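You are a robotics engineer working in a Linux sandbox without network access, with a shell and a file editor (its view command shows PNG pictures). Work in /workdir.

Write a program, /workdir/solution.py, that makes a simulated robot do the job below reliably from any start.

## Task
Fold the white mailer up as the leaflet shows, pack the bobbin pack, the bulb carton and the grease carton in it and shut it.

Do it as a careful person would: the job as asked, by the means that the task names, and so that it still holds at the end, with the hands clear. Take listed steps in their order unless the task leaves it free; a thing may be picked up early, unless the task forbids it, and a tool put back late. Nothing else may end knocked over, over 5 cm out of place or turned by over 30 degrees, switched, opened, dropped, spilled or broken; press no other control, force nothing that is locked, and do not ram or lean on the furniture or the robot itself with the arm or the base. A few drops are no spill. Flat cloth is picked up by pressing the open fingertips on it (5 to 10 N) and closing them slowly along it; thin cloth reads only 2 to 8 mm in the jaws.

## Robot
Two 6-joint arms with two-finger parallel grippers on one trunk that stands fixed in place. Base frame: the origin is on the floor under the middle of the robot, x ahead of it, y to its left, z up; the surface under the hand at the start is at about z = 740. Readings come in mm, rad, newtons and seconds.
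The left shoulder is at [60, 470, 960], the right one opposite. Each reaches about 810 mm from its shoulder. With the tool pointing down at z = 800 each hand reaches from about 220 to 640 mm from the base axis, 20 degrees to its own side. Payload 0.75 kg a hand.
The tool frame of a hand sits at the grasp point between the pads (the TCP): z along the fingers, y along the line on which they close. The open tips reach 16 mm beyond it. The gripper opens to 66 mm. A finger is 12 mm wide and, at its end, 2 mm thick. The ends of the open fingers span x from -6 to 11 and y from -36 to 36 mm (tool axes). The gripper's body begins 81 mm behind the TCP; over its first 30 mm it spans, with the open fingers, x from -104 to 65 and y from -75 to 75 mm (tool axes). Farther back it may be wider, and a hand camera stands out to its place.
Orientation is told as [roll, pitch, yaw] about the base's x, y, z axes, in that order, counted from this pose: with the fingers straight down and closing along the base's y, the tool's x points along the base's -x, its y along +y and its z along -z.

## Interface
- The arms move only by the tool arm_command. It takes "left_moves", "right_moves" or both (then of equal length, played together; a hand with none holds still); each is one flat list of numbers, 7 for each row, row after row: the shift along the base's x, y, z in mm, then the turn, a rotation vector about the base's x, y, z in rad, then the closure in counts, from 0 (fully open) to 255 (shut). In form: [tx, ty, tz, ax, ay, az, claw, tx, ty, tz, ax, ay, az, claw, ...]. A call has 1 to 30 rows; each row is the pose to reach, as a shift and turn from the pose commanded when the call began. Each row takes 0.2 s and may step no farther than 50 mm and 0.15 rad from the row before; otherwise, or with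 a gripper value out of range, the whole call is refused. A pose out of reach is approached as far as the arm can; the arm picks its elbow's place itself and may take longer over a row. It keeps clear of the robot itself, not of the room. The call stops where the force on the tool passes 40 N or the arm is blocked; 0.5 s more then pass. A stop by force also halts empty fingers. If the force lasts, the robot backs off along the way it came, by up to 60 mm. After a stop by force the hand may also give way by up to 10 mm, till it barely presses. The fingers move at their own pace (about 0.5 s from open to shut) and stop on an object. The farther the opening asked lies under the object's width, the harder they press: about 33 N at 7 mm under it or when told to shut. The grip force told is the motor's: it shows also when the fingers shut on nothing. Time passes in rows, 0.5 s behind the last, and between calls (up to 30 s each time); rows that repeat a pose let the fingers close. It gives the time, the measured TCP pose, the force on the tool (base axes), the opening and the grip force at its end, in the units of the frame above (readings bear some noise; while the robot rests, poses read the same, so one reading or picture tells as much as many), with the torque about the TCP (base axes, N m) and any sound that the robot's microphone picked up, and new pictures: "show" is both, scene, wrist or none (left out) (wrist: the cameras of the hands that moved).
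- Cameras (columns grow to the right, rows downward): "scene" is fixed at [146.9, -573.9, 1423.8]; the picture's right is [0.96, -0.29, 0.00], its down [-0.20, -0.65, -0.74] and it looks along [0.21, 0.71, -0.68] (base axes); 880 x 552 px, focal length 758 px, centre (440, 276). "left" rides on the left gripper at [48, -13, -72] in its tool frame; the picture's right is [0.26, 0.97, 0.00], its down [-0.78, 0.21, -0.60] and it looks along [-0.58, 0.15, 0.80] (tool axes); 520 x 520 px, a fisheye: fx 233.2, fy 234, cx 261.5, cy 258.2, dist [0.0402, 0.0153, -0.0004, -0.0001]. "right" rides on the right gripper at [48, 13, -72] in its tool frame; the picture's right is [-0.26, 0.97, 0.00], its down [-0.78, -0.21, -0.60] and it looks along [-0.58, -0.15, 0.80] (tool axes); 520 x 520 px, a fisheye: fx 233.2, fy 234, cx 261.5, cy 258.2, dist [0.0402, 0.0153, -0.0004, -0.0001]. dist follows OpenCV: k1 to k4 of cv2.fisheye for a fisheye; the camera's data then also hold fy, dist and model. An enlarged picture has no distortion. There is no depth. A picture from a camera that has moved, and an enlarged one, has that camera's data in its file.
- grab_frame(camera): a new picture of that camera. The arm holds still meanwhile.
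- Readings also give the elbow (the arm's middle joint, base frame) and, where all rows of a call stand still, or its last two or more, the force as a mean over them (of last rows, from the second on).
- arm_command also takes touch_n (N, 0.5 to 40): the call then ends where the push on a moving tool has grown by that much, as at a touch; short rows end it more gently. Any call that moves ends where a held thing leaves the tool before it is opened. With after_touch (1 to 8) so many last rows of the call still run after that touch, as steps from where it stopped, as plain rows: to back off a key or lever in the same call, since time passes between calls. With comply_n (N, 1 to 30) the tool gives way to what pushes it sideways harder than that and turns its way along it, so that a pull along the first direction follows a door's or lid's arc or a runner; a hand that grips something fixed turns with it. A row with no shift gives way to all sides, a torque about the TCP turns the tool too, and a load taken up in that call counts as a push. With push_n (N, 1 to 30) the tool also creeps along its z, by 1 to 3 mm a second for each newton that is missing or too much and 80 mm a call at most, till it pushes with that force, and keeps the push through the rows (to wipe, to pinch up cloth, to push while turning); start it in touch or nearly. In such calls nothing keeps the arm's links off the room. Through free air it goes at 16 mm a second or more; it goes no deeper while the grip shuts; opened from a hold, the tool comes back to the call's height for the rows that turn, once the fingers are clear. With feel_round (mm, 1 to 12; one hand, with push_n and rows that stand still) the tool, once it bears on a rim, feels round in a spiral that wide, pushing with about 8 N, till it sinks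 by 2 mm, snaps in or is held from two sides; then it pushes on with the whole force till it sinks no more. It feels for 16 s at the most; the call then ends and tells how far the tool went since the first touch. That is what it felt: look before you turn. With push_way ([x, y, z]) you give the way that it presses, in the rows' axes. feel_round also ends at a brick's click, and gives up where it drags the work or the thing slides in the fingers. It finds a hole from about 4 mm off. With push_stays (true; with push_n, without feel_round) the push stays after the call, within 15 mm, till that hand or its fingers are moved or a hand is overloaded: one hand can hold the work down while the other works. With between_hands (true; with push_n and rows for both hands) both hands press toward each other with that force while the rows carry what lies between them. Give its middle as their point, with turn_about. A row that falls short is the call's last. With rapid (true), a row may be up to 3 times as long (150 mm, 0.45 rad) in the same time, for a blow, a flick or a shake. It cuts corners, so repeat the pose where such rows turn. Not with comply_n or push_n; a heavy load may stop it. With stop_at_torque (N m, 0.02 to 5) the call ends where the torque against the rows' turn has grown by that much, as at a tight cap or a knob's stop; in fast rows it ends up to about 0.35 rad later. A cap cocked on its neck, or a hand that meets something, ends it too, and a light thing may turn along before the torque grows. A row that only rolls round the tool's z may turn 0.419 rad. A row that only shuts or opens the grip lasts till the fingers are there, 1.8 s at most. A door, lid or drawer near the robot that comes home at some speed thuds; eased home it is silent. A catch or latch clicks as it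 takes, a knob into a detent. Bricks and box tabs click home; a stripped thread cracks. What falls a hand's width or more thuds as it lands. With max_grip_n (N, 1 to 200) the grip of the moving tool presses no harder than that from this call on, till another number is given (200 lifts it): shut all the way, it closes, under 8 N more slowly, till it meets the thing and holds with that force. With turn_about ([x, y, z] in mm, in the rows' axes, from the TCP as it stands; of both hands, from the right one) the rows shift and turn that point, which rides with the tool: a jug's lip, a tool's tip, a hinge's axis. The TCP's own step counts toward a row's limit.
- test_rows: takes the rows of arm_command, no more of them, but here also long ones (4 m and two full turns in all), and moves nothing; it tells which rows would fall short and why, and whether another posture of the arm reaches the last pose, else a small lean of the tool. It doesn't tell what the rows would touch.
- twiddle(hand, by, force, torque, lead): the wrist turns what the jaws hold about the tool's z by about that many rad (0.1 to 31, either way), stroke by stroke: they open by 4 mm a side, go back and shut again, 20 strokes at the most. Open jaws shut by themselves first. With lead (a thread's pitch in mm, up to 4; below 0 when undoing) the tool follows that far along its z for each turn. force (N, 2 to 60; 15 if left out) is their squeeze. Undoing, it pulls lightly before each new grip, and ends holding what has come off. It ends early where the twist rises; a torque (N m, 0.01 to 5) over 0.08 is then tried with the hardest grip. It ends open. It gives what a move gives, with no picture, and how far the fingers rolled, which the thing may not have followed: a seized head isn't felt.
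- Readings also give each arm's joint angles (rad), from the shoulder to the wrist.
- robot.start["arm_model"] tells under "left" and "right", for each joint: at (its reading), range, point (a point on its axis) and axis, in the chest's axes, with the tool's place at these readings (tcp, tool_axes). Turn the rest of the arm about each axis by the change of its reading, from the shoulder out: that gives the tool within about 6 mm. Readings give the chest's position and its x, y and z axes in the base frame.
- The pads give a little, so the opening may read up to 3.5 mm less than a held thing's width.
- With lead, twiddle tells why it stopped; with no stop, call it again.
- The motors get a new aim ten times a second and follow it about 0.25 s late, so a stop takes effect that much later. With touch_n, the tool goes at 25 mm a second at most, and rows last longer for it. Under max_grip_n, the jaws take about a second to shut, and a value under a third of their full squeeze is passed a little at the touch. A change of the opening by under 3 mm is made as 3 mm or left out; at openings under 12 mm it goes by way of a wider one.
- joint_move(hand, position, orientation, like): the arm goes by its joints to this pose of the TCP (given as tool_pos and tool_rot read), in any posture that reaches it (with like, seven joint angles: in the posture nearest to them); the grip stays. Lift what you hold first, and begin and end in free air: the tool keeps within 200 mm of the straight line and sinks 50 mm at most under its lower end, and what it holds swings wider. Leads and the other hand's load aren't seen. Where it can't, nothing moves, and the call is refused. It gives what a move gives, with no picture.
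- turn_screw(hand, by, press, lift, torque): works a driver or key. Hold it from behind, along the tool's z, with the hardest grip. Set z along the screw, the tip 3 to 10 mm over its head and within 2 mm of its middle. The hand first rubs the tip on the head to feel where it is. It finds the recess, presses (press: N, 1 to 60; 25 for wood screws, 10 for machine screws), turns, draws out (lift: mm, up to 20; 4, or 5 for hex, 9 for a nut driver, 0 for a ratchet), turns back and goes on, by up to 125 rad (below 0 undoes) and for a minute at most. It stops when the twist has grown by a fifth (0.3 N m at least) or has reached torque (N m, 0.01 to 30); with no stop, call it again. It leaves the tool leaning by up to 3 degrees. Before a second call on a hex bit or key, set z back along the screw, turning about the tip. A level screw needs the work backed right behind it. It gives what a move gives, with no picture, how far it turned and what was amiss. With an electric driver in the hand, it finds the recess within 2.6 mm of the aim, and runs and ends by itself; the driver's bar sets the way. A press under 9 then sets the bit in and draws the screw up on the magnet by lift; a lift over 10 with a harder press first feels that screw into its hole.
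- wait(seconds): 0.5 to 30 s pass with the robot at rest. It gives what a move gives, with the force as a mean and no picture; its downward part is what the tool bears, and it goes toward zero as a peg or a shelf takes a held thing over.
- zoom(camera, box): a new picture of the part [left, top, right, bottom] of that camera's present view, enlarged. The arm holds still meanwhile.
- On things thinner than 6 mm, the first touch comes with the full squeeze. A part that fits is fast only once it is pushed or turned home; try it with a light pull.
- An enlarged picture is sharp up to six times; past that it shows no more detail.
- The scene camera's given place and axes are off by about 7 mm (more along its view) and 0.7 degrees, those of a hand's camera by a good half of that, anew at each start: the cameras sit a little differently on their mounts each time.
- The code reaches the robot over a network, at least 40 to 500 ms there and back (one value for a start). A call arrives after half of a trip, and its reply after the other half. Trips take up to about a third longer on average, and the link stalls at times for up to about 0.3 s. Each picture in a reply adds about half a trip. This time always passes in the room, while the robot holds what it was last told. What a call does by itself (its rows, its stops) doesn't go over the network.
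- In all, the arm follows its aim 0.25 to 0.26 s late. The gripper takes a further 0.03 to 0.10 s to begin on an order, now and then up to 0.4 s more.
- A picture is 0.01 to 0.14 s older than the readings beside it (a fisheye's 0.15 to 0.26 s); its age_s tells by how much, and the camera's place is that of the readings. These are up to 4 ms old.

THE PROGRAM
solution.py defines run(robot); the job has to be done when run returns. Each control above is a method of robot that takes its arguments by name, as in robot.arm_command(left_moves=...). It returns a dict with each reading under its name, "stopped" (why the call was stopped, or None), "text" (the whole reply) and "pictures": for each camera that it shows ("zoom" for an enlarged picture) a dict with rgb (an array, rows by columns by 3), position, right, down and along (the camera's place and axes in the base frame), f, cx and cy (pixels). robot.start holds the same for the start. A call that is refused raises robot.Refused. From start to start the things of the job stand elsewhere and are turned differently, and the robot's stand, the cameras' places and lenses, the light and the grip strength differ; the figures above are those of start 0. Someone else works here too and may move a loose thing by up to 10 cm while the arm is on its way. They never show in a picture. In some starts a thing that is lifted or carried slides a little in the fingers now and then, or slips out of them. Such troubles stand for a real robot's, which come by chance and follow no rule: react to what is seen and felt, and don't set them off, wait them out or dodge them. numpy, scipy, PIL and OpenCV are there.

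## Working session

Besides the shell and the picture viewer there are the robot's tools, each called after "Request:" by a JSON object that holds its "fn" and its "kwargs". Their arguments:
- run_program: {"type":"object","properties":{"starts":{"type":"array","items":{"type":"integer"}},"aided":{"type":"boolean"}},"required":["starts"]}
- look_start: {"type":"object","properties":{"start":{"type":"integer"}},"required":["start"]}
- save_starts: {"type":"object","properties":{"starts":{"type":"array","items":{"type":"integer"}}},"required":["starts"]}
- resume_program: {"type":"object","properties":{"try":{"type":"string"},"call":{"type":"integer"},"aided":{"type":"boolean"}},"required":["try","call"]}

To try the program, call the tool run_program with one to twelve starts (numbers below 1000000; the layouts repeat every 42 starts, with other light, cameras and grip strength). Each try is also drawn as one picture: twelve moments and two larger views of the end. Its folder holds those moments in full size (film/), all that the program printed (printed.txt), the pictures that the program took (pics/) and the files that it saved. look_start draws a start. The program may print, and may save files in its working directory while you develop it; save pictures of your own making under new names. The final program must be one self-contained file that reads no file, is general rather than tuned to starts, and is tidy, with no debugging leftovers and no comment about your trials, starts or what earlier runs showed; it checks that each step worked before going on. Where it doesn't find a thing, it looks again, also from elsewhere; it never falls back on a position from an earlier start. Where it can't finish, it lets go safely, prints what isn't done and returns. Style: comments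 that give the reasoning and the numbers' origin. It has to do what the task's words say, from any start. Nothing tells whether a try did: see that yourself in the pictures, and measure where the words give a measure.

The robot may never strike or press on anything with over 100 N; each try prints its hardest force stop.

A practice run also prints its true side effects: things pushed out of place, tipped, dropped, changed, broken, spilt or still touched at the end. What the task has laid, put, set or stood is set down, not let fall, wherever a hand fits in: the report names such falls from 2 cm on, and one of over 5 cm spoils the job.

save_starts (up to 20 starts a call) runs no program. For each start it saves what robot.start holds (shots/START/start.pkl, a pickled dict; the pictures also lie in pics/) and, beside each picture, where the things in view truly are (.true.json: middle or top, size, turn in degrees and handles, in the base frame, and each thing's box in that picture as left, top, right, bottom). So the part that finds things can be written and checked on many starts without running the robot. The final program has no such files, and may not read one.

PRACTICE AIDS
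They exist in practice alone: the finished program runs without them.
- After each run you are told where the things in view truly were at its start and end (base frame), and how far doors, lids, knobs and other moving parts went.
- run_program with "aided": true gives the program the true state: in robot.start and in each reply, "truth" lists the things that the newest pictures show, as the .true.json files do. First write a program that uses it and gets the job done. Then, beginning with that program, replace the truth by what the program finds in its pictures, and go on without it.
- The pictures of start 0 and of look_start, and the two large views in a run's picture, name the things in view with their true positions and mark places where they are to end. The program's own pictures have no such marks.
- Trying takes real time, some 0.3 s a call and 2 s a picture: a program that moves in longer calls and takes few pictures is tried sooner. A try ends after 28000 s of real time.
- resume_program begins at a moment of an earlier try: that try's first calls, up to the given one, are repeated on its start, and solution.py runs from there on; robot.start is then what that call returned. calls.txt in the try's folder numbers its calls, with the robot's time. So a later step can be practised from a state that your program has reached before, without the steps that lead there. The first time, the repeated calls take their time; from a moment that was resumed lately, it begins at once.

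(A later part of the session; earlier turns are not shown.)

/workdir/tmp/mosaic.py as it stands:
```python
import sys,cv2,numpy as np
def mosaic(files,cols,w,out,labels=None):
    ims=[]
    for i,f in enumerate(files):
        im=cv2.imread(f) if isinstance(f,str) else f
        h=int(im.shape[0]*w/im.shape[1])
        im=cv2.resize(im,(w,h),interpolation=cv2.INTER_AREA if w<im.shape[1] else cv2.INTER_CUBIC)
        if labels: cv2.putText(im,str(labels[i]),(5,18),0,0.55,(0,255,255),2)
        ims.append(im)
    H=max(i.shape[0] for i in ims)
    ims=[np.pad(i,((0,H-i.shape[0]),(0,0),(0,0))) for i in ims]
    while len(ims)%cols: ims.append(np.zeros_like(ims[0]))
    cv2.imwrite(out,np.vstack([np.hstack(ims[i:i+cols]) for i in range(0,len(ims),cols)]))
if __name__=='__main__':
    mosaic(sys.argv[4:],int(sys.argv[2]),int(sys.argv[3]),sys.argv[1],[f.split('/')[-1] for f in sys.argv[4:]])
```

```bash
cd /workdir; cat dev/job.py; cat dev/steps.py; cat dev/d1.py; cat tmp/lib2.py
```

```text
def cs(t): return np.cos(np.radians(t))
def sn(t): return np.sin(np.radians(t))
def rad(t): return vec(0,cs(t),sn(t))
def hp(az,lean,cam=-1):
    d=vec(cs(az),sn(az),0); return pointing(-Z-np.tan(np.radians(lean))*d,cam*d)
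class Job:
    def __init__(s,robot,fn):
        s.rig,s.d=load_rig(robot,fn); s.robot=robot; s.site=Site(*s.d['site']); s.keys=[]
    def see(s,h='left'):
        s.rig.look(h); t=true_site(s.rig.seen)
        if t is None: s.rig.look('scene'); t=true_site(s.rig.seen)
        s.site=t or s.site; true_folds(s.rig.seen)
    def rep(s,tag,w,side=0):
        W=s.rig.arms[w]; r=s.rig.reply; f=true_folds(r); t=true_site(r)
        print(' ',tag,s.site.local(W.pose()[0])+side*W.width/2,'g',W.width,r[w+'_grasp_force'],[round(f.get(k,0)) for k in s.keys],t and np.r_[s.site.local(t.origin)[:2],np.degrees(t.values[2]-s.site.values[2])].round(),(r['stopped'] or '')[:50])
    def go(s,h,*goals,**k): return s.rig.move(**{h:[s.site.goal(*g) for g in goals]},**k)
    def at(s,h): return s.site.local(s.rig.arms[h].pose()[0])
    def hold(s,h,x,y,R,F=22,up=70,gap=66,load=(0,0,0)):
        p=s.at(h)
        s.go(h,([*p[:2],max(up,p[2])],R,gap),([x,y,up],R,gap),([x,y,12],R,gap))
        s.go(h,([x,y,3],R,gap),([x,y,3],R,gap,-F*Z),pace=4,touching=True)
        d=unit(np.cross(R[:,1],Z)); tilt=0; log=[]
        for _ in range(7 if gap>20 else 0):
            share=np.clip(vec(*s.rig.reply[h+'_torque'])@s.site.rot@d/max(s.rig.arms[h].force[2],5)/(gap/2000),-1,1); log.append(share)
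            if abs(share)<.35: break
            tilt+=.7*share; s.go(h,([x,y,3],about(d,tilt)@R,gap,-F*Z),touching=True)
        R=about(d,tilt)@R; print('  hold',h,np.array(log),round(tilt,1),s.rig.arms[h].force)
        if np.any(load): s.go(h,([x,y,3],about(np.cross(Z,load),.14*np.linalg.norm(load))@R,gap,-F*Z),touching=True); print('  biased',vec(*s.rig.reply[h+'_torque'])@s.site.rot,s.rig.arms[h].force)
        return R
    def lift(s,w,o,out,r,cam,top=55,F=4.5,lean=9):
        R=pointing(-Z-np.tan(np.radians(lean))*out,cam); side=R[:,1]*np.sign(R[:,1]@out); W=s.rig.arms[w]
        G=lambda rad,a,g,f=(0,0,0),dz=0,claw=None:(o+rad*(cs(a)*out+sn(a)*Z)+dz*Z-side*g/2,R,g if claw is None else claw,vec(*f))
        s.go(w,G(r+6,0,66,dz=70),G(r+6,0,66,dz=14)); s.rig.settle(**{w:s.site.goal(*G(r+6,0,66,dz=9))})
        zs=[]; z=lambda:(s.at(w)+side*W.width/2)[2]
        for dz in range(0,-19,-3):
            s.go(w,G(r+6,0,66,dz=dz),pace=3,touching=True); zs.append(z())
            if len(zs)>2 and zs[-3]-zs[-1]<1.2: break
        print('  stair',dz,np.array(zs))
        for _ in range(2): s.go(w,*[G(r+6,0,66,dz=dz,claw=0)]*2,touching=True,max_grip_n=F)
        s.rep('in',w,side); z0=zs[-1]; rr=r+2
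        s.go(w,G(rr,0,66,dz=dz,claw=0),pace=1.2,touching=True)
        while z()<z0+4 and dz<16:
            dz+=1.5; rr=max(rr-.8,r-5); s.go(w,G(rr,0,66,dz=dz,claw=0),touching=True)
        s.rep('eased %.0f'%dz,w,side); a0=np.degrees(dz/r)+5
        s.go(w,*[G(r-5,a,66,claw=0) for a in np.linspace(a0,top,8)],pace=3,touching=True); s.rep('top',w,side)
        s.go(w,G(r-5,top,66,claw=66),G(r-5,top,66,claw=66),G(r+8,top-25,50),G(r+8,5,40),max_grip_n=200); s.rep('off',w,side)
        return G,side
    def unhold(s,h,up=25):
        W=s.rig.arms[h]; p,R=W.pose(); s.rig.move(**{h:[Goal(p+8*Z,R,W.gap),Goal(p+up*Z,R,W.gap)]},pace=8)
    def drag(s,h,x,y,R,to,F=20,up=70):
        R=s.hold(h,x,y,R,F=F,up=up); s.see(h); a=s.site.values; W=s.rig.arms[h]; p=s.at(h); p[2]=3
        path=[Site(*(a+t*(to-a))).goal(p,R,66,-F*Z) for t in np.linspace(0,1,7)]
        drag=.4*F*unit(path[-1].tip-path[0].tip); path=[g._replace(push=g.push+drag) for g in path]
        s.rig.move(**{h:path},pace=8,touching=True); g=path[-1]
        for _ in range(4):
            miss=(path[-1].tip-W.pose()[0])*(1,1,0)
            if np.linalg.norm(miss)<3: break
            g=g._replace(tip=g.tip+.8*miss); s.rig.move(**{h:g},pace=8,touching=True)
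        s.rig.move(**{h:Goal(W.pose()[0]*(1,1,0)+g.tip*(0,0,1),g.rot,66,-F*Z)},touching=True); s.unhold(h,up); s.see(h); k=vec(1,1,57.3); print('  drag from',a*k,'to',s.site.values*k,'miss',miss)
        if np.abs((s.site.values-to)*k/(7,10,4)).max()>1: s.drag(h,x,y,R,to,F,up)
    def press(s,w,g,z,side=0,most=16):
        for F in range(3,most,3):
            if s.at(w)[2]<z: break
            s.go(w,(*g[:3],-F*Z),touching=True); s.rep('F%d'%F,w)
    def level(s,h,x,y,R,F,up,want=0):
        """press both fingers down; end with the load shared or on the `want` side"""
        p=s.at(h); gap=66
        s.go(h,([*p[:2],max(up,p[2])],R,gap),([x,y,up],R,gap),([x,y,12],R,gap),max_grip_n=200)
        s.go(h,([x,y,2],R,gap),([x,y,2],R,gap,-F*Z),pace=4,touching=True)
        d=unit(np.cross(R[:,1],Z)); tilt=0; step=.8; last=0; log=[]
        sense=np.sign(np.cross(want,Z)@d) if np.any(want) else 0
        for _ in range(8):
            share=np.clip(vec(*s.rig.reply[h+'_torque'])@s.site.rot@d/max(s.rig.arms[h].force[2],5)/(gap/2000),-1,1); log.append(share)
            if share*last<0: step/=2
            if abs(share)<.6 or (step<.5 and share*sense>0): break
            last=share; tilt+=step*np.sign(share); s.go(h,([x,y,2],about(d,tilt)@R,gap,-F*Z),touching=True)
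        print('  level',h,np.array(log),round(tilt,1)); return about(d,tilt)@R
    def nip(s,w,o,out,r,cam,top=42,F=8,L=22,clear=5,sidelean=0,up=50):
        axis=np.cross(out,Z); R=about(axis,-2.6)@about(out,sidelean)@pointing(-Z,cam); c=o+(r+clear-33)*out
        R=s.level(w,c[0],c[1],R,L,up,want=-out); side=R[:,1]*np.sign(R[:,1]@out)
        inner=c+1.5*Z-33*side; g=66-clear
        s.go(w,*[(inner+side*g/2,R,0,-L*Z)]*4,touching=True,max_grip_n=F); s.rep('in',w,side)
        P=lambda a,claw,f:(inner+about(axis,a)@side*g/2,about(axis,a)@R,claw,-f*Z)
        s.go(w,*[P(a,0,L) for a in np.linspace(0,top,12)[1:]],pace=3,touching=True); s.rep('nip',w,side)
        s.go(w,P(top,66,L),P(top,66,L),P(top,66,0),touching=True,max_grip_n=200)
        p,R2,_,_=P(top,66,0); s.go(w,(p+8*Z+6*out,R2,66),(c+35*Z+12*out,R,66),pace=12); s.rep('off',w,side)
def orient2(az,lean,cam): return pointing(-Z-np.tan(np.radians(lean))*vec(cs(az),sn(az),0),vec(cs(cam),sn(cam),0))
def pose(t,side=1):
    x,y,z,az,lean,cam=t[:6]; m=lambda a:a if side>0 else 180-a
    return vec(side*x,y,z),orient2(m(az),lean,m(cam)),(t[6] if len(t)>6 else 0)
def stroke(J,h,T,back,hold=8,marks=(),off=60,side=1,up=90):
    G=[pose(t,side) for t in T]; away=lambda g:(g[0]-off*g[1][:,2],g[1],g[2])
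    p=J.at(h); a=away(G[0]); J.go(h,([*p[:2],max(p[2],up)],J.site.rot.T@J.rig.arms[h].pose()[1],G[0][2]),([*a[0][:2],max(a[0][2],up)],a[1],a[2]),a,G[0])
    k=1
    for m in (*marks,len(G)): J.go(h,*G[k:m],pace=6,touching=True); J.rep(m,h); k=m
    J.robot.wait(seconds=hold)
    J.go(h,*G[-2:back-1:-1],away(G[back]),pace=10); J.rep('free',h)
def sidepose(t,side):
    """(x,y,z) of the inner fingertip, gap, outward lean, lean to the lid, camera azimuth"""
    x,y,z,gap,lean,fwd,cam=t[:7]; R=pointing(-vec(side*np.tan(np.radians(lean)),np.tan(np.radians(fwd)),1),vec(side*cs(cam),sn(cam),0)); o=R[:,1]*np.sign(R[:,1]@X*side)
    return vec(side*x,y,z)+o*gap/2,R,(t[7] if len(t)>7 else gap)
def backB(J):
    J.keys=[('wing',-1),'back','lid',('back ear',1),('outer',1)]
    J.unhold('right',15); J.go('left',([-20,-70,110],leaning(0,-9,X),0),([-200,-30,130],leaning(-10,0,X),0),([-230,60,130],leaning(-20,10,-Y),0))
    J.drag('right',125,3,hp(5,31,-1),vec(318,115,-np.pi/2),up=15); J.hold('right',150,0,hp(5,31,-1),up=15,F=30); J.see()
    T=np.array([(45,-65,52,42,238),(62,-65,47,33,240),(75,-50,38,25,255),(85,0,30,20,260),(95,25,30,24,255),(110,25,24,40,250),(125,20,20,50,250),(160,5,18,72,265)],float)
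    def B(th,off=0,F=0):
        x,lam,el,roll=[np.interp(th,T[:,0],T[:,k]) for k in (1,2,3,4)]
        b=-sn(lam)*X+cs(lam)*rad(el)
        return vec(x,54,1.5)+np.interp(th,(45,80,130,160),(45,55,52,46))*rad(th)+4*rad(th-90)+off*vec(-1,.2,.35),pointing(-b,X)@about(Z,roll),0,F*rad(th+100)
    J.go('left',([-200,130,110],B(45)[1],0),B(36,90),B(36))
    J.go('left',*[B(t) for t in np.linspace(40,130,16)],pace=8,touching=True); J.rep('130','left')
    J.go('left',*[B(t) for t in np.linspace(120,72,6)],pace=15); J.see()
    J.go('left',*[B(t,F=np.interp(t,(110,150),(0,10))) for t in np.linspace(72,150,14)],pace=8,touching=True); J.rep('150','left')
    for F in (13,16):
        if KNOWN['back']<144: J.go('left',B(150,F=F),touching=True); J.rep(F,'left')
    J.robot.wait(seconds=20); J.rep('held','left')
    J.go('left',*[B(t) for t in np.linspace(140,80,10)],pace=15); J.go('left',B(78,60),(vec(-200,130,120),B(85)[1],0)); J.rep('free','left')
def dragB(J):
    J.go('left',([-200,0,150],leaning(-15,-10,X),66))
    J.drag('right',122,0,hp(5,31,-1),vec(380,110,-np.pi/2),up=40)
def front(J):
    J.keys=['front',('front ear',1),('outer',1),'back']
    J.go('right',([190,0,70],hp(5,30,-1),66)); J.see()
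    o=vec(35,-54,0); J.nip('left',vec(24,-54,0),-Y,52,X)
    if true_folds(J.rig.reply)['front']<10: raise Unfinished('no lift')
    J.see(); J.hold('right',127,3,hp(5,31,-1),up=30,F=28,load=4*Y); J.see()
    def S(d,z,lean):
        R=leaning(-(lean-9)*2,-lean,X); side=R[:,1]*np.sign(R[:,1]@-Y); return o-d*Y+z*Z-side*15,R,30
    side=-Y; P=[(48,6,9),(37,19,9),(25,30,9),(13,36,10),(1,41,11),(-12,41,12),(-22,37,13),(-30,30,14),(-36,20,14)]
    J.go('left',S(62,35,9),S(62,8,9))
    for a,b in((0,9),): J.go('left',*[S(*p) for p in P[a:b]],pace=6,touching=True); J.rep(b,'left',side)
    J.robot.wait(seconds=15); J.rep('held','left',side)
    J.go('left',*[S(d,z+3,l) for d,z,l in P[:2:-1]],S(22,75,10),pace=10); J.rep('free','left',side)
def orient(az,lean,roll): return hp(az,lean,-1)@about(Z,roll)
def stroke1(J,h,T,back,hold=8,marks=(),off=60):
    G=[(vec(*t[:3]),orient(*t[3:6]),t[6] if len(t)>6 else 0) for t in T]
    away=lambda g:(g[0]-off*g[1][:,2],g[1],g[2])
    p=J.at(h); a=away(G[0]); J.go(h,([*p[:2],max(p[2],90)],J.site.rot.T@J.rig.arms[h].pose()[1],G[0][2]),([*a[0][:2],max(a[0][2],90)],a[1],a[2]),a,G[0])
    k=1
    for m in (*marks,len(G)): J.go(h,*G[k:m],pace=6,touching=True); J.rep(m,h); k=m
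    J.robot.wait(seconds=hold)
    J.go(h,*G[-2:back-1:-1],away(G[back]),pace=10); J.rep('free',h)
def earsL(J):
    J.keys=['front','back',('back ear',-1),('front ear',-1)]
    J.unhold('right',15); J.drag('right',125,0,hp(5,31,-1),vec(372,110,-np.pi/2),up=15); J.hold('right',127,0,hp(5,31,-1),up=15,F=26); J.go('left',([-200,60,110],orient(180,40,150),0)); J.see()
    stroke1(J,'left',[(-114,86,10,180,40,150),(-116,73,10,180,40,150),(-117,49,14,195,40,150),(-103,29,18,195,40,150),(-83,21,20,195,50,120),(-68,23,20,195,50,120),(-54,31,19,205,50,120)],3,marks=())
    J.see()
    stroke1(J,'left',[(-114,-82,11,200,40,75),(-114,-68,11,200,40,75),(-112,-43,13,200,40,75),(-101,-28,15,200,40,75),(-85,-21,17,195,40,75),(-70,-22,17,195,40,75),(-55,-30,17,195,40,75)],3,marks=())
BACK=[(119,84,11,13,38,-20),(121,67,12,13,38,-20),(120,46,14,6,38,-16),(106,26,19,-1,40,-12),(86,19,21,-7,44,-16),(66,22,21,-11,50,-24),(52,30,19,-14,54,-30)]
FRONT=[(106,-53,13,-60,8,30,30),(106,-46,13,-60,8,30,30),(100,-30,16,-45,8,45,30),(85,-19,18,-30,9,60,30),(68,-18,19,-15,10,75,30),(54,-23,19,0,12,88,30),(39,-31,19,20,16,92,30)]
def earsR(J):
    J.keys=['front','back',('back ear',1),('front ear',1),('wing',1)]
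    J.unhold('right',30); J.go('right',([170,0,90],hp(5,31,-1),66)); J.see(); J.hold('left',-125,0,hp(175,28,-1),up=60,F=25); J.see('right')
    stroke(J,'right',BACK,3,marks=()); J.see('right')
    stroke(J,'right',FRONT,3); J.see('right'); J.rig.look('scene')
def handle(side,gap=0,push=(0,0,0),roll=0,up=0,off=0):
    p=vec(-side*32,-57,39); R=pointing(-vec(-side*.7,-.03,1),side*X); p=p-off*R[:,2]
    c=vec(-side*83,0,0); T=about(Y,-side*roll)
    return c+T@(p-c)+up*Z,T@R,gap,vec(*push)
def grab(J,side):
    o=HANDS[side<0]; p=J.at(o); a=handle(side,30,off=45)
    J.go(o,([*p[:2],max(p[2],100)],J.site.rot.T@J.rig.arms[o].pose()[1],30),([*a[0][:2],100],a[1],30),a,max_grip_n=200)
    J.go(o,handle(side,30),pace=10); J.rig.settle(**{o:J.site.goal(*handle(side,30))})
    J.go(o,handle(side),handle(side),handle(side),touching=True); J.rep('pinch',o)
def letgo(J,side):
    o=HANDS[side<0]; J.go(o,handle(side),touching=True); J.go(o,handle(side,30),handle(side,30),handle(side,30,off=45),pace=12)
SIDE=[(208,-15,32,0,46,6,0),(175,-15,38,0,46,6,0),(152,-15,52,0,42,6,10),(135,-18,64,0,33,4,35),(110,-20,72,58,22,0,70),(82,-20,70,58,15,-3,90),(66,-20,60,58,14,-6,90),(44,-20,53,45,12,-10,90),(46,-20,42,42,9,-11,90),(52,-20,26,35,4,-11,90),(57,-20,12,30,0,-11,90)]
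def heard(J): return J.rig.reply.get('heard')
def sidewall(J,side,to=None):
    w=HANDS[side>0]; o=HANDS[side<0]; J.keys=['front','back',('outer',side),('top',side),('inner',side),('wing',side)]
    G=[sidepose(t,side) for t in SIDE]; p=J.at(w)
    J.go(w,([*p[:2],130],J.site.rot.T@J.rig.arms[w].pose()[1],0),([side*235,-15,130],G[0][1],0))
    J.go(o,handle(side,up=8),pace=8,touching=True)
    if to is not None: J.site=Site(*to); J.go(o,handle(side,up=8),pace=15,touching=True)
    J.go(o,handle(side,up=12,roll=12),pace=8,touching=True)
    J.go(w,([side*225,-15,60],G[0][1],0),G[0]); J.go(w,G[1],pace=5,touching=True); J.rep(1,w)
    J.rig.move(**{w:[J.site.goal(*G[2])]*2,o:[J.site.goal(*handle(side,up=2)),J.site.goal(*handle(side,push=-12*Z))]},pace=5,touching=True); J.rep(2,w)
    J.go(w,*G[3:6],pace=6,touching=True); J.see(w); ok=J.go(w,*G[6:],pace=6,touching=True); J.rig.look(w); assert ok; true_folds(J.rig.seen); J.rep('in',w,-side*X)
    g=sidepose((75,-20,16,10,0,-11,90),side)
    for _ in range(3):
        ok=J.go(w,*[(g[0],g[1],0)]*6,touching=True,max_grip_n=12); J.rep('sq',w)
        if ok: break
    for F in (10,20,30): J.go(w,(g[0],g[1],0,-F*Z),touching=True); J.rep(F,w); print(heard(J))
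    J.go(w,(g[0],g[1],0),touching=True); J.go(w,(g[0],g[1],30),(g[0],g[1],30),(g[0]-60*g[1][:,2],g[1],30),pace=10,max_grip_n=200); J.rep('free',w)
    R=pointing(-Z,vec(side*cs(50),sn(50),0)); P=lambda z,F=0:(vec(side*77,-18,z),R,0,-F*Z)
    J.go(w,P(75)); J.see(w); J.go(w,P(64)); J.rig.settle(**{w:J.site.goal(*P(64))})
    for F in (15,30): J.go(w,P(57,F),touching=True); J.rep(F,w); print(heard(J))
    J.go(w,P(57),P(90)); J.rep('free',w)
def sideR(J):
    J.unhold('left',30); J.go('right',([150,0,110],hp(5,31,1),0)); grab(J,1); sidewall(J,1); letgo(J,1)
def sideL(J):
    J.go('left',([-150,-40,110],handle(1)[1],30)); J.see(); grab(J,-1); J.go('right',handle(-1,push=-15*Z),touching=True); J.keys=['back','lid',('wing',-1)]
    R=hp(180,30,1); J.go('left',([-150,-20,130],R,0),([-95,5,115],R,0)); J.go('left',([-100,60,115],R,0),([-100,125,100],R,0),pace=8,touching=True); J.rep('push','left'); J.robot.wait(seconds=5)
    J.go('left',([-100,50,115],R,0),([-150,20,130],R,0)); J.rep('back','left'); J.go('right',handle(-1),touching=True); sidewall(J,-1,vec(385,60,np.radians(-85))); letgo(J,-1)
import pickle
np.set_printoptions(precision=1, suppress=True, linewidth=160)
def leaning(az,lean,cam): return pointing(-Z-np.tan(np.radians(lean))*vec(cos(az),sin(az),0),vec(cos(cam),sin(cam),0))
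def true(reply,name):
    for t in reply.get('truth') or []:
        if t['name']==name: return t
def spread_views(arm,target,count,far):
    options=[]
    for az,lean in [(0,0)]+[(a,l) for l in(22,42) for a in range(0,360,30)]:
        for cam in range(0,360,45):
            rot=leaning(az,lean,cam); sight=rot@unit(vec(-.3,0,1))
            if sight[2]>-.6: continue
            for d in(far,far+70):
                tip=target-sight*d/-sight[2]-rot@(arm.lens[0]-TIP); P=np.vstack(hand_pieces(tip,rot,66))
                if P[:,2].min()<TABLE+70 or (P[:,0]-.5*(P[:,2]-TABLE)).max()>520 or ((P[:,0]<210)&(P[:,2]<870)).any(): continue
                if np.linalg.norm(tip+rot@(WRIST-TIP)-arm.points[1])>580: continue
                try: q=arm.angles(tip,rot)
                except Unfinished: continue
                if q[4]>.4 and abs(q[3])<2.2 and abs(q[5])<2.8: options.append((q,Goal(tip,rot,66))); break
    if not options: return []
    Q=np.array([q for q,_ in options])*(3,3,3,1,2,.7); pick=[np.linalg.norm(Q-Q.mean(0),axis=1).argmin()]
    while len(pick)<min(count,len(Q)): pick.append(np.linalg.norm(Q[:,None]-Q[pick],axis=2).min(1).argmax())
    return [options[k][1] for k in sorted(pick,key=lambda k:Q[k,5])]
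def run(robot):
    rig=Rig(robot); V=[]; D=[]
    def look(h):
        v=rig.look(h); D.append((h,v.picture,{n:(a.q.copy(),a.width,a.lag.copy()) for n,a in rig.arms.items()},rig.seen['truth'])); return v
    up=lambda y,cam=180:Goal(vec(300,y,1050),leaning(180,15,cam),66)
    for yl,yr,c in((330,-40,25),(130,-220,-25)):
        rig.move(left=up(yl,180-c),right=up(yr,180+c)); V+=[look(h) for h in HANDS]
    flat=dict.fromkeys(HINGES,.1); f=locate(V[:1],Mailer(370,200,-90),168,180,loose=flat,wobble=3); m=f.mailer; M=[]
    def add(v,wob):
        f=locate([v],m,24,6,loose=flat,wobble=wob); print(v.arm.name[0],int(f.hits.sum()),int(f.tries.sum()),end=' | ')
        if f.hits.sum()>max(50,.6*f.tries.sum()): M.extend(f.matches)
    for v in V: add(v,3)
    m,rms=calibrate(rig.arms,[(m,M)])
    for h,s in(('left',1),('right',-1)):
        rig.move(**{HANDS[s>0]:Goal(vec(300,-s*330,1000),leaning(0,0,180),66)})
        c=m.world((0,50,0)); c[1]=min(c[1],130) if s<0 else c[1]
        for g in spread_views(rig.arms[h],c,9,180): rig.move(**{h:g}); add(look(h),2)
    m,rms=calibrate(rig.arms,[(m,M)]); t=true(robot.start,'white mailer'); print('\n',m.site,t['centre'],t['yaw'],rms)
    pickle.dump((robot.start,D),open('views.pkl','wb'))
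import sys,glob,json,pickle,time
sys.path.insert(0,'/workdir/tmp')
for _f in sorted(glob.glob('/workdir/src/p[0-9]_*.py')): exec(compile(open(_f).read(),_f,'exec'))
from mosaic import mosaic
np.set_printoptions(precision=1, suppress=True, linewidth=170)
def start(n): return pickle.load(open(f'/workdir/shots/{n}/start.pkl','rb'))
def things(n): return {t['name']:t for k in('scene','left','right') for t in json.load(open(f'/workdir/shots/{n}/pics/000_{k}.true.json'))['things']}
def dots(im,uv,col,sc=1,r=1):
    for u in uv:
        if np.isfinite(u).all() and np.abs(u).max()<5000: cv2.circle(im,(int((u[0]+.5)*sc*16-8),int((u[1]+.5)*sc*16-8)),r*16,col,-1,cv2.LINE_AA,4)
def overlay(v,m,sc=1,cam=None):
    im=(v.rgb[:,:,::-1]*230).clip(0,255).astype('u1'); im[v.open==0,0]|=96; im=cv2.resize(im,None,fx=sc,fy=sc)
    cam=cam or v.camera(); n,p,a,_=seen_edges(v,cam,m); f,s,k=find_edges(v,cam,p,a,3); u=v.project(p,cam); dots(im,u[f],(0,200,0),sc); dots(im,u[~f],(0,0,255),sc); return im
def load_views(fn):
    st,D=pickle.load(open(fn,'rb')); arms={h:Arm(h,st) for h in HANDS}; V=[]
    for h,pic,S,truth in D:
        for n,s in S.items(): arms[n].q,arms[n].width=s[:2]
        v=View(pic,arms[h],arms.values()); v.truth={t['name']:t for t in truth}; v.lag=S[h][2]; V.append(v)
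    return st,arms,V
FLAT=dict.fromkeys(HINGES,.01)
def tsite(T): t=T['white mailer']; return Mailer(*t['centre'][:2],t['yaw'])
```

```bash
cd /workdir; sed -n '/^def wing/,/^def run/p' runs/031_start39/solution.py; sed -n '/^def run/,$p' runs/031_start39/solution.py; for f in e13 e29 e30 e31; do echo "#### $f"; cat dev/$f.py; done
```

```text
def wing(J):
    J.keys=[('wing',-1),'back','lid']; J.see()
    J.go('right',([120,50,100],leaning(20,0,-X),66)); J.go('left',([-150,60,100],leaning(0,0,-Y),60))
    J.hold('right',50,120,32); J.see()
    G,side=J.lift('left',vec(-72.3,165,0),-X,43.4,-Y,top=50)
    J.go('left',*[G(42,a,40,dz=-d) for a,d in ((25,13),(35,13),(45,13),(60,14),(75,17),(90,22))],pace=6,touching=True); J.rep('90',"left",side)
    J.see(); R=leaning(0,0,-Y); p=vec(-72.3,168,18)
    J.go('left',(p,R,20),(p,R,0),(p,R,0),pace=6,touching=True); J.rep('pinch','left')
def backA(J):
    J.keys=[('wing',-1),'back','lid']
    p0=J.at('right'); J.go('right',(p0+12*Z,leaning(32,0,-X),66),pace=6); J.hold('right',162,0,25,up=25)
    def A(th,gap=0):
        el=np.interp(th,(0,45,80,100,112),(90,115,128,136,140)); return folded('lid',(-72.3,168,18),{'back':th}),pointing(-rad(el),rad(el+90)),gap
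    for t0,t1 in ((0,40),(40,80),(80,112)):
        J.go('left',*[A(t) for t in np.linspace(t0,t1,6)],pace=12,touching=True,max_grip_n=10); J.rep(t1,'left')
    J.robot.wait(seconds=10)
    p,R,_=A(112); J.go('left',(p,R,30),(p,R,30),(p-40*R[:,2],R,30),max_grip_n=200); J.rep('free','left')
    J.go('left',([-200,20,150],leaning(-20,0,-Y),0))
def backB(J):
    J.keys=[('wing',-1),'back','lid',('back ear',-1)]
    def B(th,off=0):
        lam=np.interp(th,(60,90,130,172),(35,30,25,20)); el=np.interp(th,(60,90,130,172),(33,45,65,80))
        b=-np.sin(np.radians(lam))*X+np.cos(np.radians(lam))*rad(el)
        return vec(-60,54,1.5)+43*rad(th)+4*rad(th-90)+off*b,pointing(-b,X)@about(Z,250),0
    J.go('left',([-200,160,110],B(50)[1],0),B(45,70),B(45))
    for t0,t1 in ((50,90),(90,130),(130,176)):
        J.go('left',*[B(t) for t in np.linspace(t0,t1,6)],pace=8,touching=True); J.rep(t1,'left')
    J.rig.look('scene')
    J.go('left',*[B(t) for t in np.linspace(170,70,10)],B(70,70),pace=15); J.rep('free','left')
def run(robot): stages(robot,'/workdir/dev/st39.pkl',wing,backA,backB)
def run(robot): stages(robot,'/workdir/dev/st39.pkl',wing,backA,backB)
#### e13
def rad(t): return vec(0,np.cos(np.radians(t)),np.sin(np.radians(t)))
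def backA(J):
    J.keys=[('wing',-1),'back','lid']
    p0=J.at('right'); J.go('right',(p0+12*Z,leaning(32,0,-X),66),pace=6); J.hold('right',45,-15,30,up=25,back=-12,gap=0); print(J.rig.arms['right'].force)
    def A(th,gap=0):
        el=np.interp(th,(0,45,80,100,112),(90,125,135,138,140)); return folded('lid',(-72.3,168,18),{'back':th}),pointing(-rad(el),rad(el+90)),gap
    for t0,t1 in ((0,40),(40,75),(75,96)):
        J.go('left',*[A(t) for t in np.linspace(t0,t1,6)],pace=12,touching=True,max_grip_n=18); J.rep(t1,'left')
    J.robot.wait(seconds=15)
    p,R,_=A(96); J.go('left',(p,R,40),(p,R,40),(p-40*R[:,2],R,40),max_grip_n=200); J.rep('free','left')
    J.go('left',([-200,20,150],leaning(-20,0,-Y),0))
    p0=J.at('right'); J.go('right',(p0+12*Z,leaning(30,-12,-X),0),pace=6)
def backB(J):
    J.keys=[('wing',-1),'back','lid',('back ear',-1)]
    J.hold('right',125,-15,30,up=25,F=25); print(J.rig.arms['right'].force); J.see()
    def B(th,off=0):
        lam=np.interp(th,(60,90,130,172),(35,30,20,15)); el=np.interp(th,(60,90,130,172),(33,40,65,80))
        b=-np.sin(np.radians(lam))*X+np.cos(np.radians(lam))*rad(el)
        return vec(np.interp(th,(80,105),(-60,10)),54,1.5)+43*rad(th)+4*rad(th-90)+off*b,pointing(-b,X)@about(Z,250),0
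    J.go('left',([-200,160,110],B(50)[1],0),B(42,70),B(42))
    for t0,t1 in ((45,80),(80,105),(105,130),(130,176)):
        J.go('left',*[B(t) for t in np.linspace(t0,t1,6)],pace=8,touching=True); J.rep(t1,'left')
    J.rig.look('scene')
    J.go('left',*[B(t) for t in np.linspace(170,85,10)],pace=15); J.go('left',(vec(-200,130,120),B(85)[1],0)); J.rep('free','left')
def run(robot): stages(robot,'/workdir/dev/wing.pkl',backA,backB)
#### e29
def roll(J,side,to=None):
    w=HANDS[side>0]; o=HANDS[side<0]; J.keys=['front','back',('outer',side),('top',side),('inner',side),('wing',side)]
    G=[sidepose(t,side) for t in SIDE]; p=J.at(w)
    J.go(w,([*p[:2],130],J.site.rot.T@J.rig.arms[w].pose()[1],0),([side*235,-15,130],G[0][1],0))
    J.go(o,handle(side,up=8),pace=8,touching=True)
    if to is not None: J.site=Site(*to); J.go(o,handle(side,up=8),pace=15,touching=True)
    J.go(o,handle(side,up=12,roll=12),pace=8,touching=True)
    J.go(w,([side*225,-15,60],G[0][1],0),G[0]); J.go(w,G[1],pace=5,touching=True); J.rep(1,w)
    J.rig.move(**{w:[J.site.goal(*G[2])]*2,o:[J.site.goal(*handle(side,up=2)),J.site.goal(*handle(side,push=-12*Z))]},pace=5,touching=True); J.rep(2,w)
    J.go(w,*G[3:6],pace=6,touching=True); J.see(w)
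    for g in G[6:]: J.go(w,g,pace=6,touching=True); J.rep('in',w,-side*X)
def rollL(J):
    J.go('left',([-150,-40,110],handle(1)[1],30)); J.see(); grab(J,-1); J.go('right',handle(-1,push=-15*Z),touching=True); J.keys=['back','lid',('wing',-1)]
    R=hp(180,30,1); J.go('left',([-150,-20,130],R,0),([-95,5,115],R,0)); J.go('left',([-100,60,115],R,0),([-100,125,100],R,0),pace=8,touching=True); J.robot.wait(seconds=5)
    J.go('left',([-100,50,115],R,0),([-150,20,130],R,0)); J.go('right',handle(-1),touching=True); roll(J,-1,vec(385,60,np.radians(-85)))
def squeeze(J,side=-1):
    w=HANDS[side>0]; o=HANDS[side<0]; J.keys=['front','back',('outer',side),('top',side),('inner',side),('wing',side)]
    for z in (12,12,15,18,21,24,27):
        g=sidepose((75,-20,z,10,0,-11,90),side)
        J.go(w,*[(g[0],g[1],0)]*3,touching=True,max_grip_n=15); J.rep('sq%d'%z,w); print(heard(J),J.rig.arms[w].force,J.rig.arms[o].force)
    J.go(w,(g[0],g[1],30),(g[0],g[1],30),(g[0]-60*g[1][:,2],g[1],30),pace=10,max_grip_n=200); J.rep('free',w)
def run(robot): stages(robot,'/workdir/dev/let.pkl',rollL,squeeze)
#### e30
def squeeze(J,side=-1):
    w=HANDS[side>0]; o=HANDS[side<0]; J.keys=['front','back',('outer',side),('top',side),('inner',side)]; W=J.rig.arms[w]
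    def tell(t): J.rep(t,w); print('     ',[true(J.rig.reply,'white mailer '+TN[k]) and true(J.rig.reply,'white mailer '+TN[k])['now'] for k in J.keys[3:]],heard(J),W.force)
    for z in (12,16,19,22,25):
        g=sidepose((75,-20,z,10,0,-11,90),side)
        J.go(w,*[(g[0],g[1],0)]*4,touching=True,max_grip_n=15); tell('sq%d'%z)
        if W.width<11: break
    p=J.at(w); g=(p,g[1])
    for F,N in ((5,15),(15,15),(25,15),(15,8),(10,4),(8,2)): J.go(w,*[(g[0],g[1],0,-F*Z)]*4,touching=True,max_grip_n=N); tell((F,N))
    J.go(w,(g[0],g[1],0),touching=True)
    J.go(w,(g[0],g[1],30),(g[0],g[1],30),(g[0]-60*g[1][:,2],g[1],30),pace=10,max_grip_n=200); tell('free')
def run(robot): stages(robot,'/workdir/dev/rollL.pkl',squeeze)
#### e31
def seatL(J,side=-1):
    w=HANDS[side>0]; J.keys=['front','back',('outer',side),('top',side),('inner',side)]
    R=pointing(-Z,vec(side*cs(50),sn(50),0)); P=lambda z,F=0:(vec(side*77,-18,z),R,0,-F*Z)
    J.go(w,P(75)); J.see(w); J.go(w,P(64)); J.rig.settle(**{w:J.site.goal(*P(64))})
    J.go(w,P(57,30),touching=True); J.rep(30,w); J.go(w,P(57),P(90),([-150,-30,130],R,0),([-230,-30,130],R,30))
    J.go('right',handle(-1,up=5),touching=True); J.site=Site(385,70,np.radians(-62)); J.go('right',handle(-1,up=5),pace=12,touching=True); letgo(J,-1)
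def pack(J):
    h='right'; W=J.rig.arms[h]; J.rig.look('scene'); T={t['name'].split()[0]:t for t in J.rig.seen['truth'] if 'carton' in t['name'] or 'pack' in t['name']}
    T={**{'bobbin':dict(centre=[511,-94,748],yaw=-104,size=[48,70,17]),'bulb':dict(centre=[424,-128,753],yaw=169,size=[26,62,26]),'grease':dict(centre=[324,-195,750],yaw=-52,size=[28,80,20])},**T}
    p,R=W.pose(); J.rig.move(right=Goal(vec(*p[:2],TABLE+130),R,66))
    for n,x,tilt,z in (('bobbin',1,0,7),('grease',-44,15,9),('bulb',45,-15,13)):
        t=T[n]; w=t['size'][0]; u=vec(-sn(t['yaw']),cs(t['yaw']),0); c=vec(*t['centre'][:2],TABLE+z); best=None
        for s in(1,-1):
            R=pointing(-Z+s*u*np.tan(np.radians(17)),s*u)
            try: q=W.angles(c,R); W.angles(c+110*Z,R)
            except Unfinished: continue
            k=min(abs(q[4]),.6)+min(3.05-abs(q[5]),.5)+.01*s*u[0]
            if best is None or k>best[0]: best=k,R,q
        _,R,q=best; g=min(66,w+24)
        J.rig.move(right=[Goal(c+110*Z,R,g),Goal(c+25*Z,R,g)],max_grip_n=20); J.rig.move(right=Goal(c,R,g),pace=10); J.rig.settle(right=Goal(c,R,g))
        J.rig.move(right=[Goal(c,R,0)]*5); print(n,np.round(q,1),W.width,W.pose()[0]-c)
        Rp=about(Y,tilt)@leaning(0,-17,Y); P=lambda dz,gap=0:(vec(x,4,3+z+dz+abs(sn(tilt))*w/2)+np.sign(x)*X*(-.12*dz if tilt else 0),Rp,gap)
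        J.rig.move(right=[Goal(c+110*Z,R,0)]); J.go(h,(vec(x,-25,115),Rp,0),P(65)); J.see(h); J.go(h,P(60),P(25),pace=15); J.rig.settle(right=J.site.goal(*P(25))); J.go(h,P(1),pace=8); J.rep('down',h)
        J.go(h,*[P(1,w+5)]*3); J.go(h,P(50,w+5),(vec(x*.8,-25,115),Rp,w+5),pace=15); J.see(h); t=true(J.rig.seen,T[n]['name']) if 'name' in T[n] else None
        print('  ',[(t['name'][:4],J.site.local(vec(*t['centre'])),round(t['yaw']-np.degrees(J.site.values[2])),t['tilt']) for t in J.rig.seen['truth'] if ('carton' in t['name'] or 'pack' in t['name']) and abs(J.site.local(vec(*t['centre']))[0])<80])
def run(robot): stages(robot,'/workdir/dev/squeeze.pkl',seatL,pack)
```

```bash
cd /workdir; for f in lid e32 e36 e37 dbg; do echo "#### $f"; cat dev/$f.py; done; cat tmp/t2.py
```

```text
#### lid
def crest(side,gap=0,fold=0,push=0,off=0):
    """pinch on the flap by the hand of `side`"""
    R=pointing(-vec(side*sn(68),0,cs(68)),Z); p=vec(side*42,54,187)-off*R[:,2]; c=vec(0,54,159); T=about(X,fold)
    return c+T@(p-c),T@R,gap,-push*Z
def wingpose(side,a,off=0):
    r=np.interp(a,(0,70),(26,33)); az=np.interp(a,(0,120),(28,0)); b=vec(side*cs(az)*cs(25),sn(az)*cs(25),sn(25)); d=vec(side*cs(a),-sn(a),0); n=vec(side*sn(a),cs(a),0)
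    R=pointing(-b,Z); p=vec(side*72.3,54,107)+r*d+1.5*n; gap=min(46,55.5-p[1]+np.interp(a,(100,135),(12,0))) if a>60 else 46
    return p+gap/2*R[:,1]*np.sign(R[1,1])+off*vec(side,0,.3),R,gap,-n*np.interp(a,(-10,10,110,140),(0,4,4,0))*(off==0)
def sweep(J,h,G,chunk=2,pace=6,most=14,tell=False):
    bias=np.zeros(3)
    for k in range(0,len(G),chunk):
        J.go(h,*[(g[0]+bias,*g[1:]) for g in G[k:k+chunk]],pace=pace,touching=True); miss=G[k:k+chunk][-1][0]-J.at(h)
        bias+=.7*miss; bias*=min(1,most/np.linalg.norm(bias))
        if tell: J.rep(f'{k} {miss} {bias}',h)
def backstop(off=0):
    R=orient2(146,61,235); return vec(-28-off,59+off*.4,42+off*.3),R,0
def onflap(th,ph,l=30,off=0):
    a=90+th+ph; p=vec(-15,54,54.5)+104.5*rad(90+th)+l*rad(a)+(3+off)*rad(a-90); u=np.interp(th+ph,(60,170),(0,1))
    return p,leaning(45*(1-u)-5*u,-38*u,vec(cs(-90+u*90),sn(-90+u*90),0)),0
def crest2(side,th,ph,gap=0,push=0,off=0):
    p,R,g,_=crest(side,gap,ph,0,off); c=vec(0,54,54.5); T=about(X,th)
    return c+T@(p-c),T@R,g,-push*Z
def straddle(th,ph,l=27,a=18,up=0,cam=-1,aside=0,push=(0,0,0),lift=0):
    c=vec(-12,54,54.5)+104.5*rad(90+th); f=90+th+ph
    A=c-a*rad(90+th)+(1.5+lift)*rad(th); B=c+l*rad(f)+1.5*rad(f-90); d=unit(A-B); n=np.cross(X,d)
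    R=pointing(-n-np.tan(np.radians(aside))*X,cam*X)
    return (A+B)/2+up*n,R,np.linalg.norm(A-B),vec(*push)
#### e32
def cur(J,h): return J.site.rot.T@J.rig.arms[h].pose()[1]
def carry(J):
    J.go('right',([60,-60,130],handle(-1)[1],30)); J.see('right'); grab(J,-1)
    J.go('right',handle(-1,up=3),touching=True); J.site=Site(378,15,np.radians(-90)); J.go('right',handle(-1,up=3),pace=10,touching=True); letgo(J,-1); J.go('right',([150,-50,150],cur(J,'right'),30))
def take(J,side):
    h=HANDS[side>0]; J.go(h,crest(side,36,off=100),crest(side,36,off=45),max_grip_n=200); J.go(h,crest(side,36),pace=10); J.rig.settle(**{h:J.site.goal(*crest(side,36))})
    J.go(h,*[crest(side)]*4,touching=True); J.go(h,crest(side,push=6),touching=True); J.rep('crest',h)
def leave(J,side,fold=0):
    h=HANDS[side>0]; J.go(h,crest(side,fold=fold),touching=True); J.go(h,*[crest(side,36,fold)]*2,crest(side,36,fold,off=60),crest(side,36,fold,off=110),pace=12)
def foldwing(J,side,top=152):
    w=HANDS[side>0]; J.keys=['back','lid','flap',('wing',side)]
    J.go(w,wingpose(side,-35,off=110),wingpose(side,-35,off=50),wingpose(side,-35)); J.see(w)
    sweep(J,w,[wingpose(side,t) for t in np.linspace(-20,top,18)],chunk=3,tell=True)
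    J.robot.wait(seconds=15); J.rep('held',w)
    J.go(w,*[wingpose(side,t)[:3] for t in np.linspace(top,75,7)],wingpose(side,75,off=100),pace=10); J.rep('free',w)
def wings(J):
    take(J,-1); foldwing(J,1); take(J,1); leave(J,-1); J.see('right'); foldwing(J,-1)
def prefold(J):
    J.keys=['back','lid','flap',('wing',-1),('wing',1)]
    J.go('left',([-190,90,110],backstop()[1],0),backstop(70),backstop(15)); J.go('left',backstop(),pace=5); J.rig.settle(left=J.site.goal(*backstop()))
    J.go('right',*[crest(1,fold=a) for a in np.linspace(0,88,9)],pace=6,touching=True); J.rep('fold','right'); J.robot.wait(seconds=10)
    J.go('right',*[crest(1,fold=a) for a in np.linspace(88,48,5)],pace=6,touching=True); J.rep('back','right'); leave(J,1,48); J.rep('free','right')
def shut(J):
    J.keys=['front','back','lid','flap',('wing',-1),('wing',1)]; ph=KNOWN['flap']
    g=onflap(0,ph,off=25); J.go('right',([110,54,240],g[1],0),(g[0]+20*Z,g[1],0),g)
    P=[(0,ph),(15,ph+4),(30,ph+6),(45,ph+8),(57,ph+10),(57,80),(57,100),(58,113),(68,110),(75,104)]
    sweep(J,'right',[onflap(*(vec(*a)+t*(vec(*b)-a)),l=27) for a,b in zip([P[0]]+P,P) for t in(.33,.67,1)],chunk=3,pace=5,tell=True)
    J.go('right',onflap(75,104,l=27,off=20),pace=8); J.rep('off','right'); J.see('right')
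def run(robot): stages(robot,'/workdir/dev/wings.pkl',prefold,shut)
#### e36
def tilt(J):
    t=true(J.rig.reply,'white mailer'); return t and t['tilt']
def prefold(J):
    J.keys=['back','lid','flap',('wing',-1),('wing',1)]
    J.go('left',([-190,90,110],backstop()[1],0))
    J.go('right',*[crest2(1,0,a,push=5) for a in np.linspace(0,84,9)],pace=6,touching=True); J.rep('fold','right'); print(tilt(J)); J.robot.wait(seconds=8)
    sweep(J,'right',[crest2(1,56*t,84-30*t,push=3) for t in np.linspace(0,1,9)],chunk=3,tell=True); print(tilt(J)); J.robot.wait(seconds=12)
    J.go('right',*[crest2(1,56-24*t,54-6*t) for t in np.linspace(0,1,5)],pace=6,touching=True); J.rep('back','right')
    J.go('right',*[crest2(1,32,48,30)]*2,crest2(1,32,48,30,off=60),crest2(1,32,48,30,off=110),pace=12); J.rep('free','right')
def sweep2(J,P,chunk=3,pace=5,most=14):
    bias={h:np.zeros(3) for h in P}
    for k in range(0,len(P['right']),chunk):
        J.rig.move(**{h:[J.site.goal(g[0]+bias[h],*g[1:]) for g in G[k:k+chunk]] for h,G in P.items()},pace=pace,touching=True)
        for h,G in P.items():
            bias[h]+=.7*(G[k:k+chunk][-1][0]-J.at(h)); bias[h]*=min(1,most/np.linalg.norm(bias[h]))
        J.rep(f"{k} {J.at('left')} {bias['left']} {bias['right']}",'right')
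def shut(J):
    J.keys=['front','back','lid','flap',('wing',-1),('wing',1)]; ph=KNOWN['flap']; th=KNOWN['lid']
    b=backstop(); bs=lambda y,F=0:(vec(-12,y,42),b[1],0,-F*Y)
    J.go('left',backstop(70),bs(67)); J.rig.settle(left=J.site.goal(*bs(67))); J.go('left',bs(54),pace=3,touching=True); J.rep('stop','left'); J.see('left'); J.rep('stop','left'); y=J.at('left')[1]
    g=straddle(58,ph+3,aside=10,cam=1); T=lambda t,up=0:(g[0]+straddle(t,ph,a=0)[0]-straddle(58,ph,a=0)[0]+up*Z,g[1],g[2])
    J.go('right',([130,-20,200],g[1],g[2]),T(th,50),T(th,12)); J.see('right')
    sweep(J,'right',[T(t) for t in np.linspace(th,58,6)],chunk=3,tell=True)
    P=[(58,ph+3),(57,75),(57,95),(57,112),(58,113),(65,111),(73,105)]; P=[vec(*a)+t*(vec(*b)-a) for a,b in zip(P,P[1:]) for t in(.33,.67,1)]; F=lambda p:np.interp(p[1],(50,110),(0,5))
    sweep2(J,dict(right=[straddle(*p,aside=10,l=25,cam=1,push=F(p)*rad(p[0]+p[1]+180)) for p in P],left=[bs(y,F(p)) for p in P]))
    J.see('right')
def run(robot): stages(robot,'/workdir/dev/prefold.pkl',shut)
#### e37
def press(J):
    J.keys=['front','back','lid','flap',('wing',-1),('wing',1)]; h='right'; W=J.rig.arms[h]
    A=lambda th,a=20:vec(-10,54,54.5)+(104.5-a)*rad(90+th)+1.5*rad(th)
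    def P(th,gap,lean,F=0,up=0):
        R=pointing(-vec(.18,-np.tan(np.radians(lean)),1),X); d=R[:,1]*np.sign(R[1,1]); return A(th)-d*gap/2+up*Z,R,gap,-F*Z
    J.go('left',(J.at('left')+vec(-4,4,0),cur(J,'left'),0),backstop(40))
    J.go(h,P(73,36,25),P(74,46,5),P(75,46,-12),pace=4,touching=True); J.rep('opened',h); print(heard(J))
    for th in (80,85,90): J.go(h,P(th,46,-12,2),pace=4,touching=True); J.rep(th,h); print(heard(J),W.force)
    for F in (5,10,15): J.go(h,P(91,46,-12,F),pace=4,touching=True); J.rep(F,h); print(heard(J),W.force)
    J.robot.wait(seconds=5)
    J.go(h,P(90,46,-12),P(90,46,-12,up=40),pace=4); J.rep('free',h); J.go(h,([120,-30,150],cur(J,h),46)); J.see(h)
    for _ in range(3): J.robot.wait(seconds=20); J.see(h); print(KNOWN['lid'],KNOWN['flap'])
    J.go('left',([-200,90,150],cur(J,'left'),0))
def run(robot): stages(robot,'/workdir/dev/shut.pkl',press)
#### dbg


import pickle, os, sys
np.set_printoptions(precision=1, suppress=True, linewidth=160)
def true(reply,name):
    for t in reply.get('truth') or []:
        if t['name']==name: return t
def true_site(reply):
    t=true(reply,'white mailer')
    return t and Site(*t['centre'][:2],np.radians(t['yaw']))
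SHORT=lambda n:''.join({'left':'L','right':'R'}.get(w,w[:3].capitalize()) for w in n.split()[2:] if w!='wall')
def angles(reply):
    m=true(reply,'white mailer')
    s=f"[{m['centre']} {m['yaw']:.0f} t{m['tilt']}] " if m else ''
    return s+' '.join(f"{SHORT(t['name'])}={t['now']:.0f}" for t in sorted(reply.get('truth') or [],key=lambda t:t['name']) if 'now' in t and abs(t['now'])>1.5)
def save_state(rig,fn,**extra):
    pickle.dump(dict(arms={n:dict(a.__dict__) for n,a in rig.arms.items()},**extra),open(fn,'wb'))
def load_rig(robot,fn):
    d=pickle.load(open(fn,'rb')); rig=Rig.__new__(Rig); rig.robot=robot; rig.reply=robot.start; rig.arms={}
    for n,v in d['arms'].items():
        a=Arm.__new__(Arm); a.push=np.zeros(3); a.__dict__.update(v); rig.arms[n]=a
    return rig,d
TN={'front':'front wall','back':'back wall','lid':'lid','flap':'tuck flap'}
for _s,_w in((-1,'left'),(1,'right')):
    for _k,_n in (('front ear','front ear'),('back ear','back ear'),('outer','outer wall'),('top','wall top'),('inner','inner wall'),('wing','lid wing')): TN[_k,_s]=_w+' '+_n
KNOWN={}
def true_folds(reply):
    for k,n in TN.items():
        t=true(reply,'white mailer '+n)
        if t: KNOWN[k]=t['now']
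    return dict(KNOWN)
def torques(rig,h):
    a=rig.arms[h]; P,A,t,r=a.chain(a.q); w=vec(*rig.reply[h+'_torque'])
    return np.cross(A,t-P)@a.force/1000+A@w,(a.order-a.q-a.sag(a.q))*1000

class Counted:
    def __init__(s,robot,n): s.r,s.n=robot,n
    def __getattr__(s,k):
        f=getattr(s.r,k)
        if k in('start','Refused'): return f
        def g(**kw):
            s.n+=1; return f(**kw)
        return g
def stages(robot,fn,*steps,first=30):
    n=pickle.load(open(fn,'rb')).get('n',first); robot=Counted(robot,n); J=Job(robot,fn); KNOWN.update(J.d.get('known',{}))
    try:
        for f in steps:
            f(J); J.see(); save_state(J.rig,f.__name__+'.pkl',site=J.site.values,n=robot.n,known=dict(KNOWN))
            print('==',f.__name__,'call',robot.n,J.site.values[:2],round(np.degrees(J.site.values[2])),{(k if isinstance(k,str) else k[0]+'LR'[k[1]>0]):round(v) for k,v in KNOWN.items() if abs(v)>1.5})
    except Unfinished as e: print('UNFINISHED',e)
from lib2 import *
acc=[[] for _ in EDGE_POINT]; ims=[]
for n in(7,10):
    st,arms,V=load_views(f'../runs/082_start{n}/views.pkl'); m=tsite(V[0].truth)
    M=[locate([v],m,24,6,loose=FLAT,wobble=3).matches[0] for v in V]; m,rms=calibrate(arms,[(m,M)]); print(m.site,rms)
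    for v,P,U,A in M[4:]:
        p,R=v.camera(); cam=lambda c:(p+c[:3],turn(c[3:]/100)@R)
        c=least_squares(lambda c:dot(v.project(m.world(P),cam(c))-U,A),np.zeros(6)).x
        k,pts,ac,al=seen_edges(v,cam(c),m); f,s,sc=find_edges(v,cam(c),pts,ac,4)
        out=EDGE_OUT[k]@m.rot.T; g=dot(ac,out)
        for i in np.flatnonzero(f&(g>.6)&(sc>.7)): acc[k[i]].append(s[i]/g[i])
    v=V[6]; ims.append(overlay(v,m,2)[:600,200:])
r=np.array([np.median(a) if len(a)>2 else np.nan for a in acc])
im=np.full((800,820,3),255,'u1'); px=lambda p:(int(p[0]*2+410),int(560-p[1]*2))
for p,o,d in zip(EDGE_POINT,EDGE_OUT,r):
    cv2.circle(im,px(p),1,(0,0,0),-1)
    if np.isfinite(d): cv2.line(im,px(p),px(p+8*d*o),(0,0,255),1)
for name in NAMES:
    m_=(EDGE_PANEL==NAMES.index(name))&np.isfinite(r)
    if m_.any() and (name[1]==1 or isinstance(name,str)): print(name,np.round(r[m_],1))
cv2.imwrite('m.png',np.hstack([cv2.resize(im,(615,600)),ims[0]]))
```

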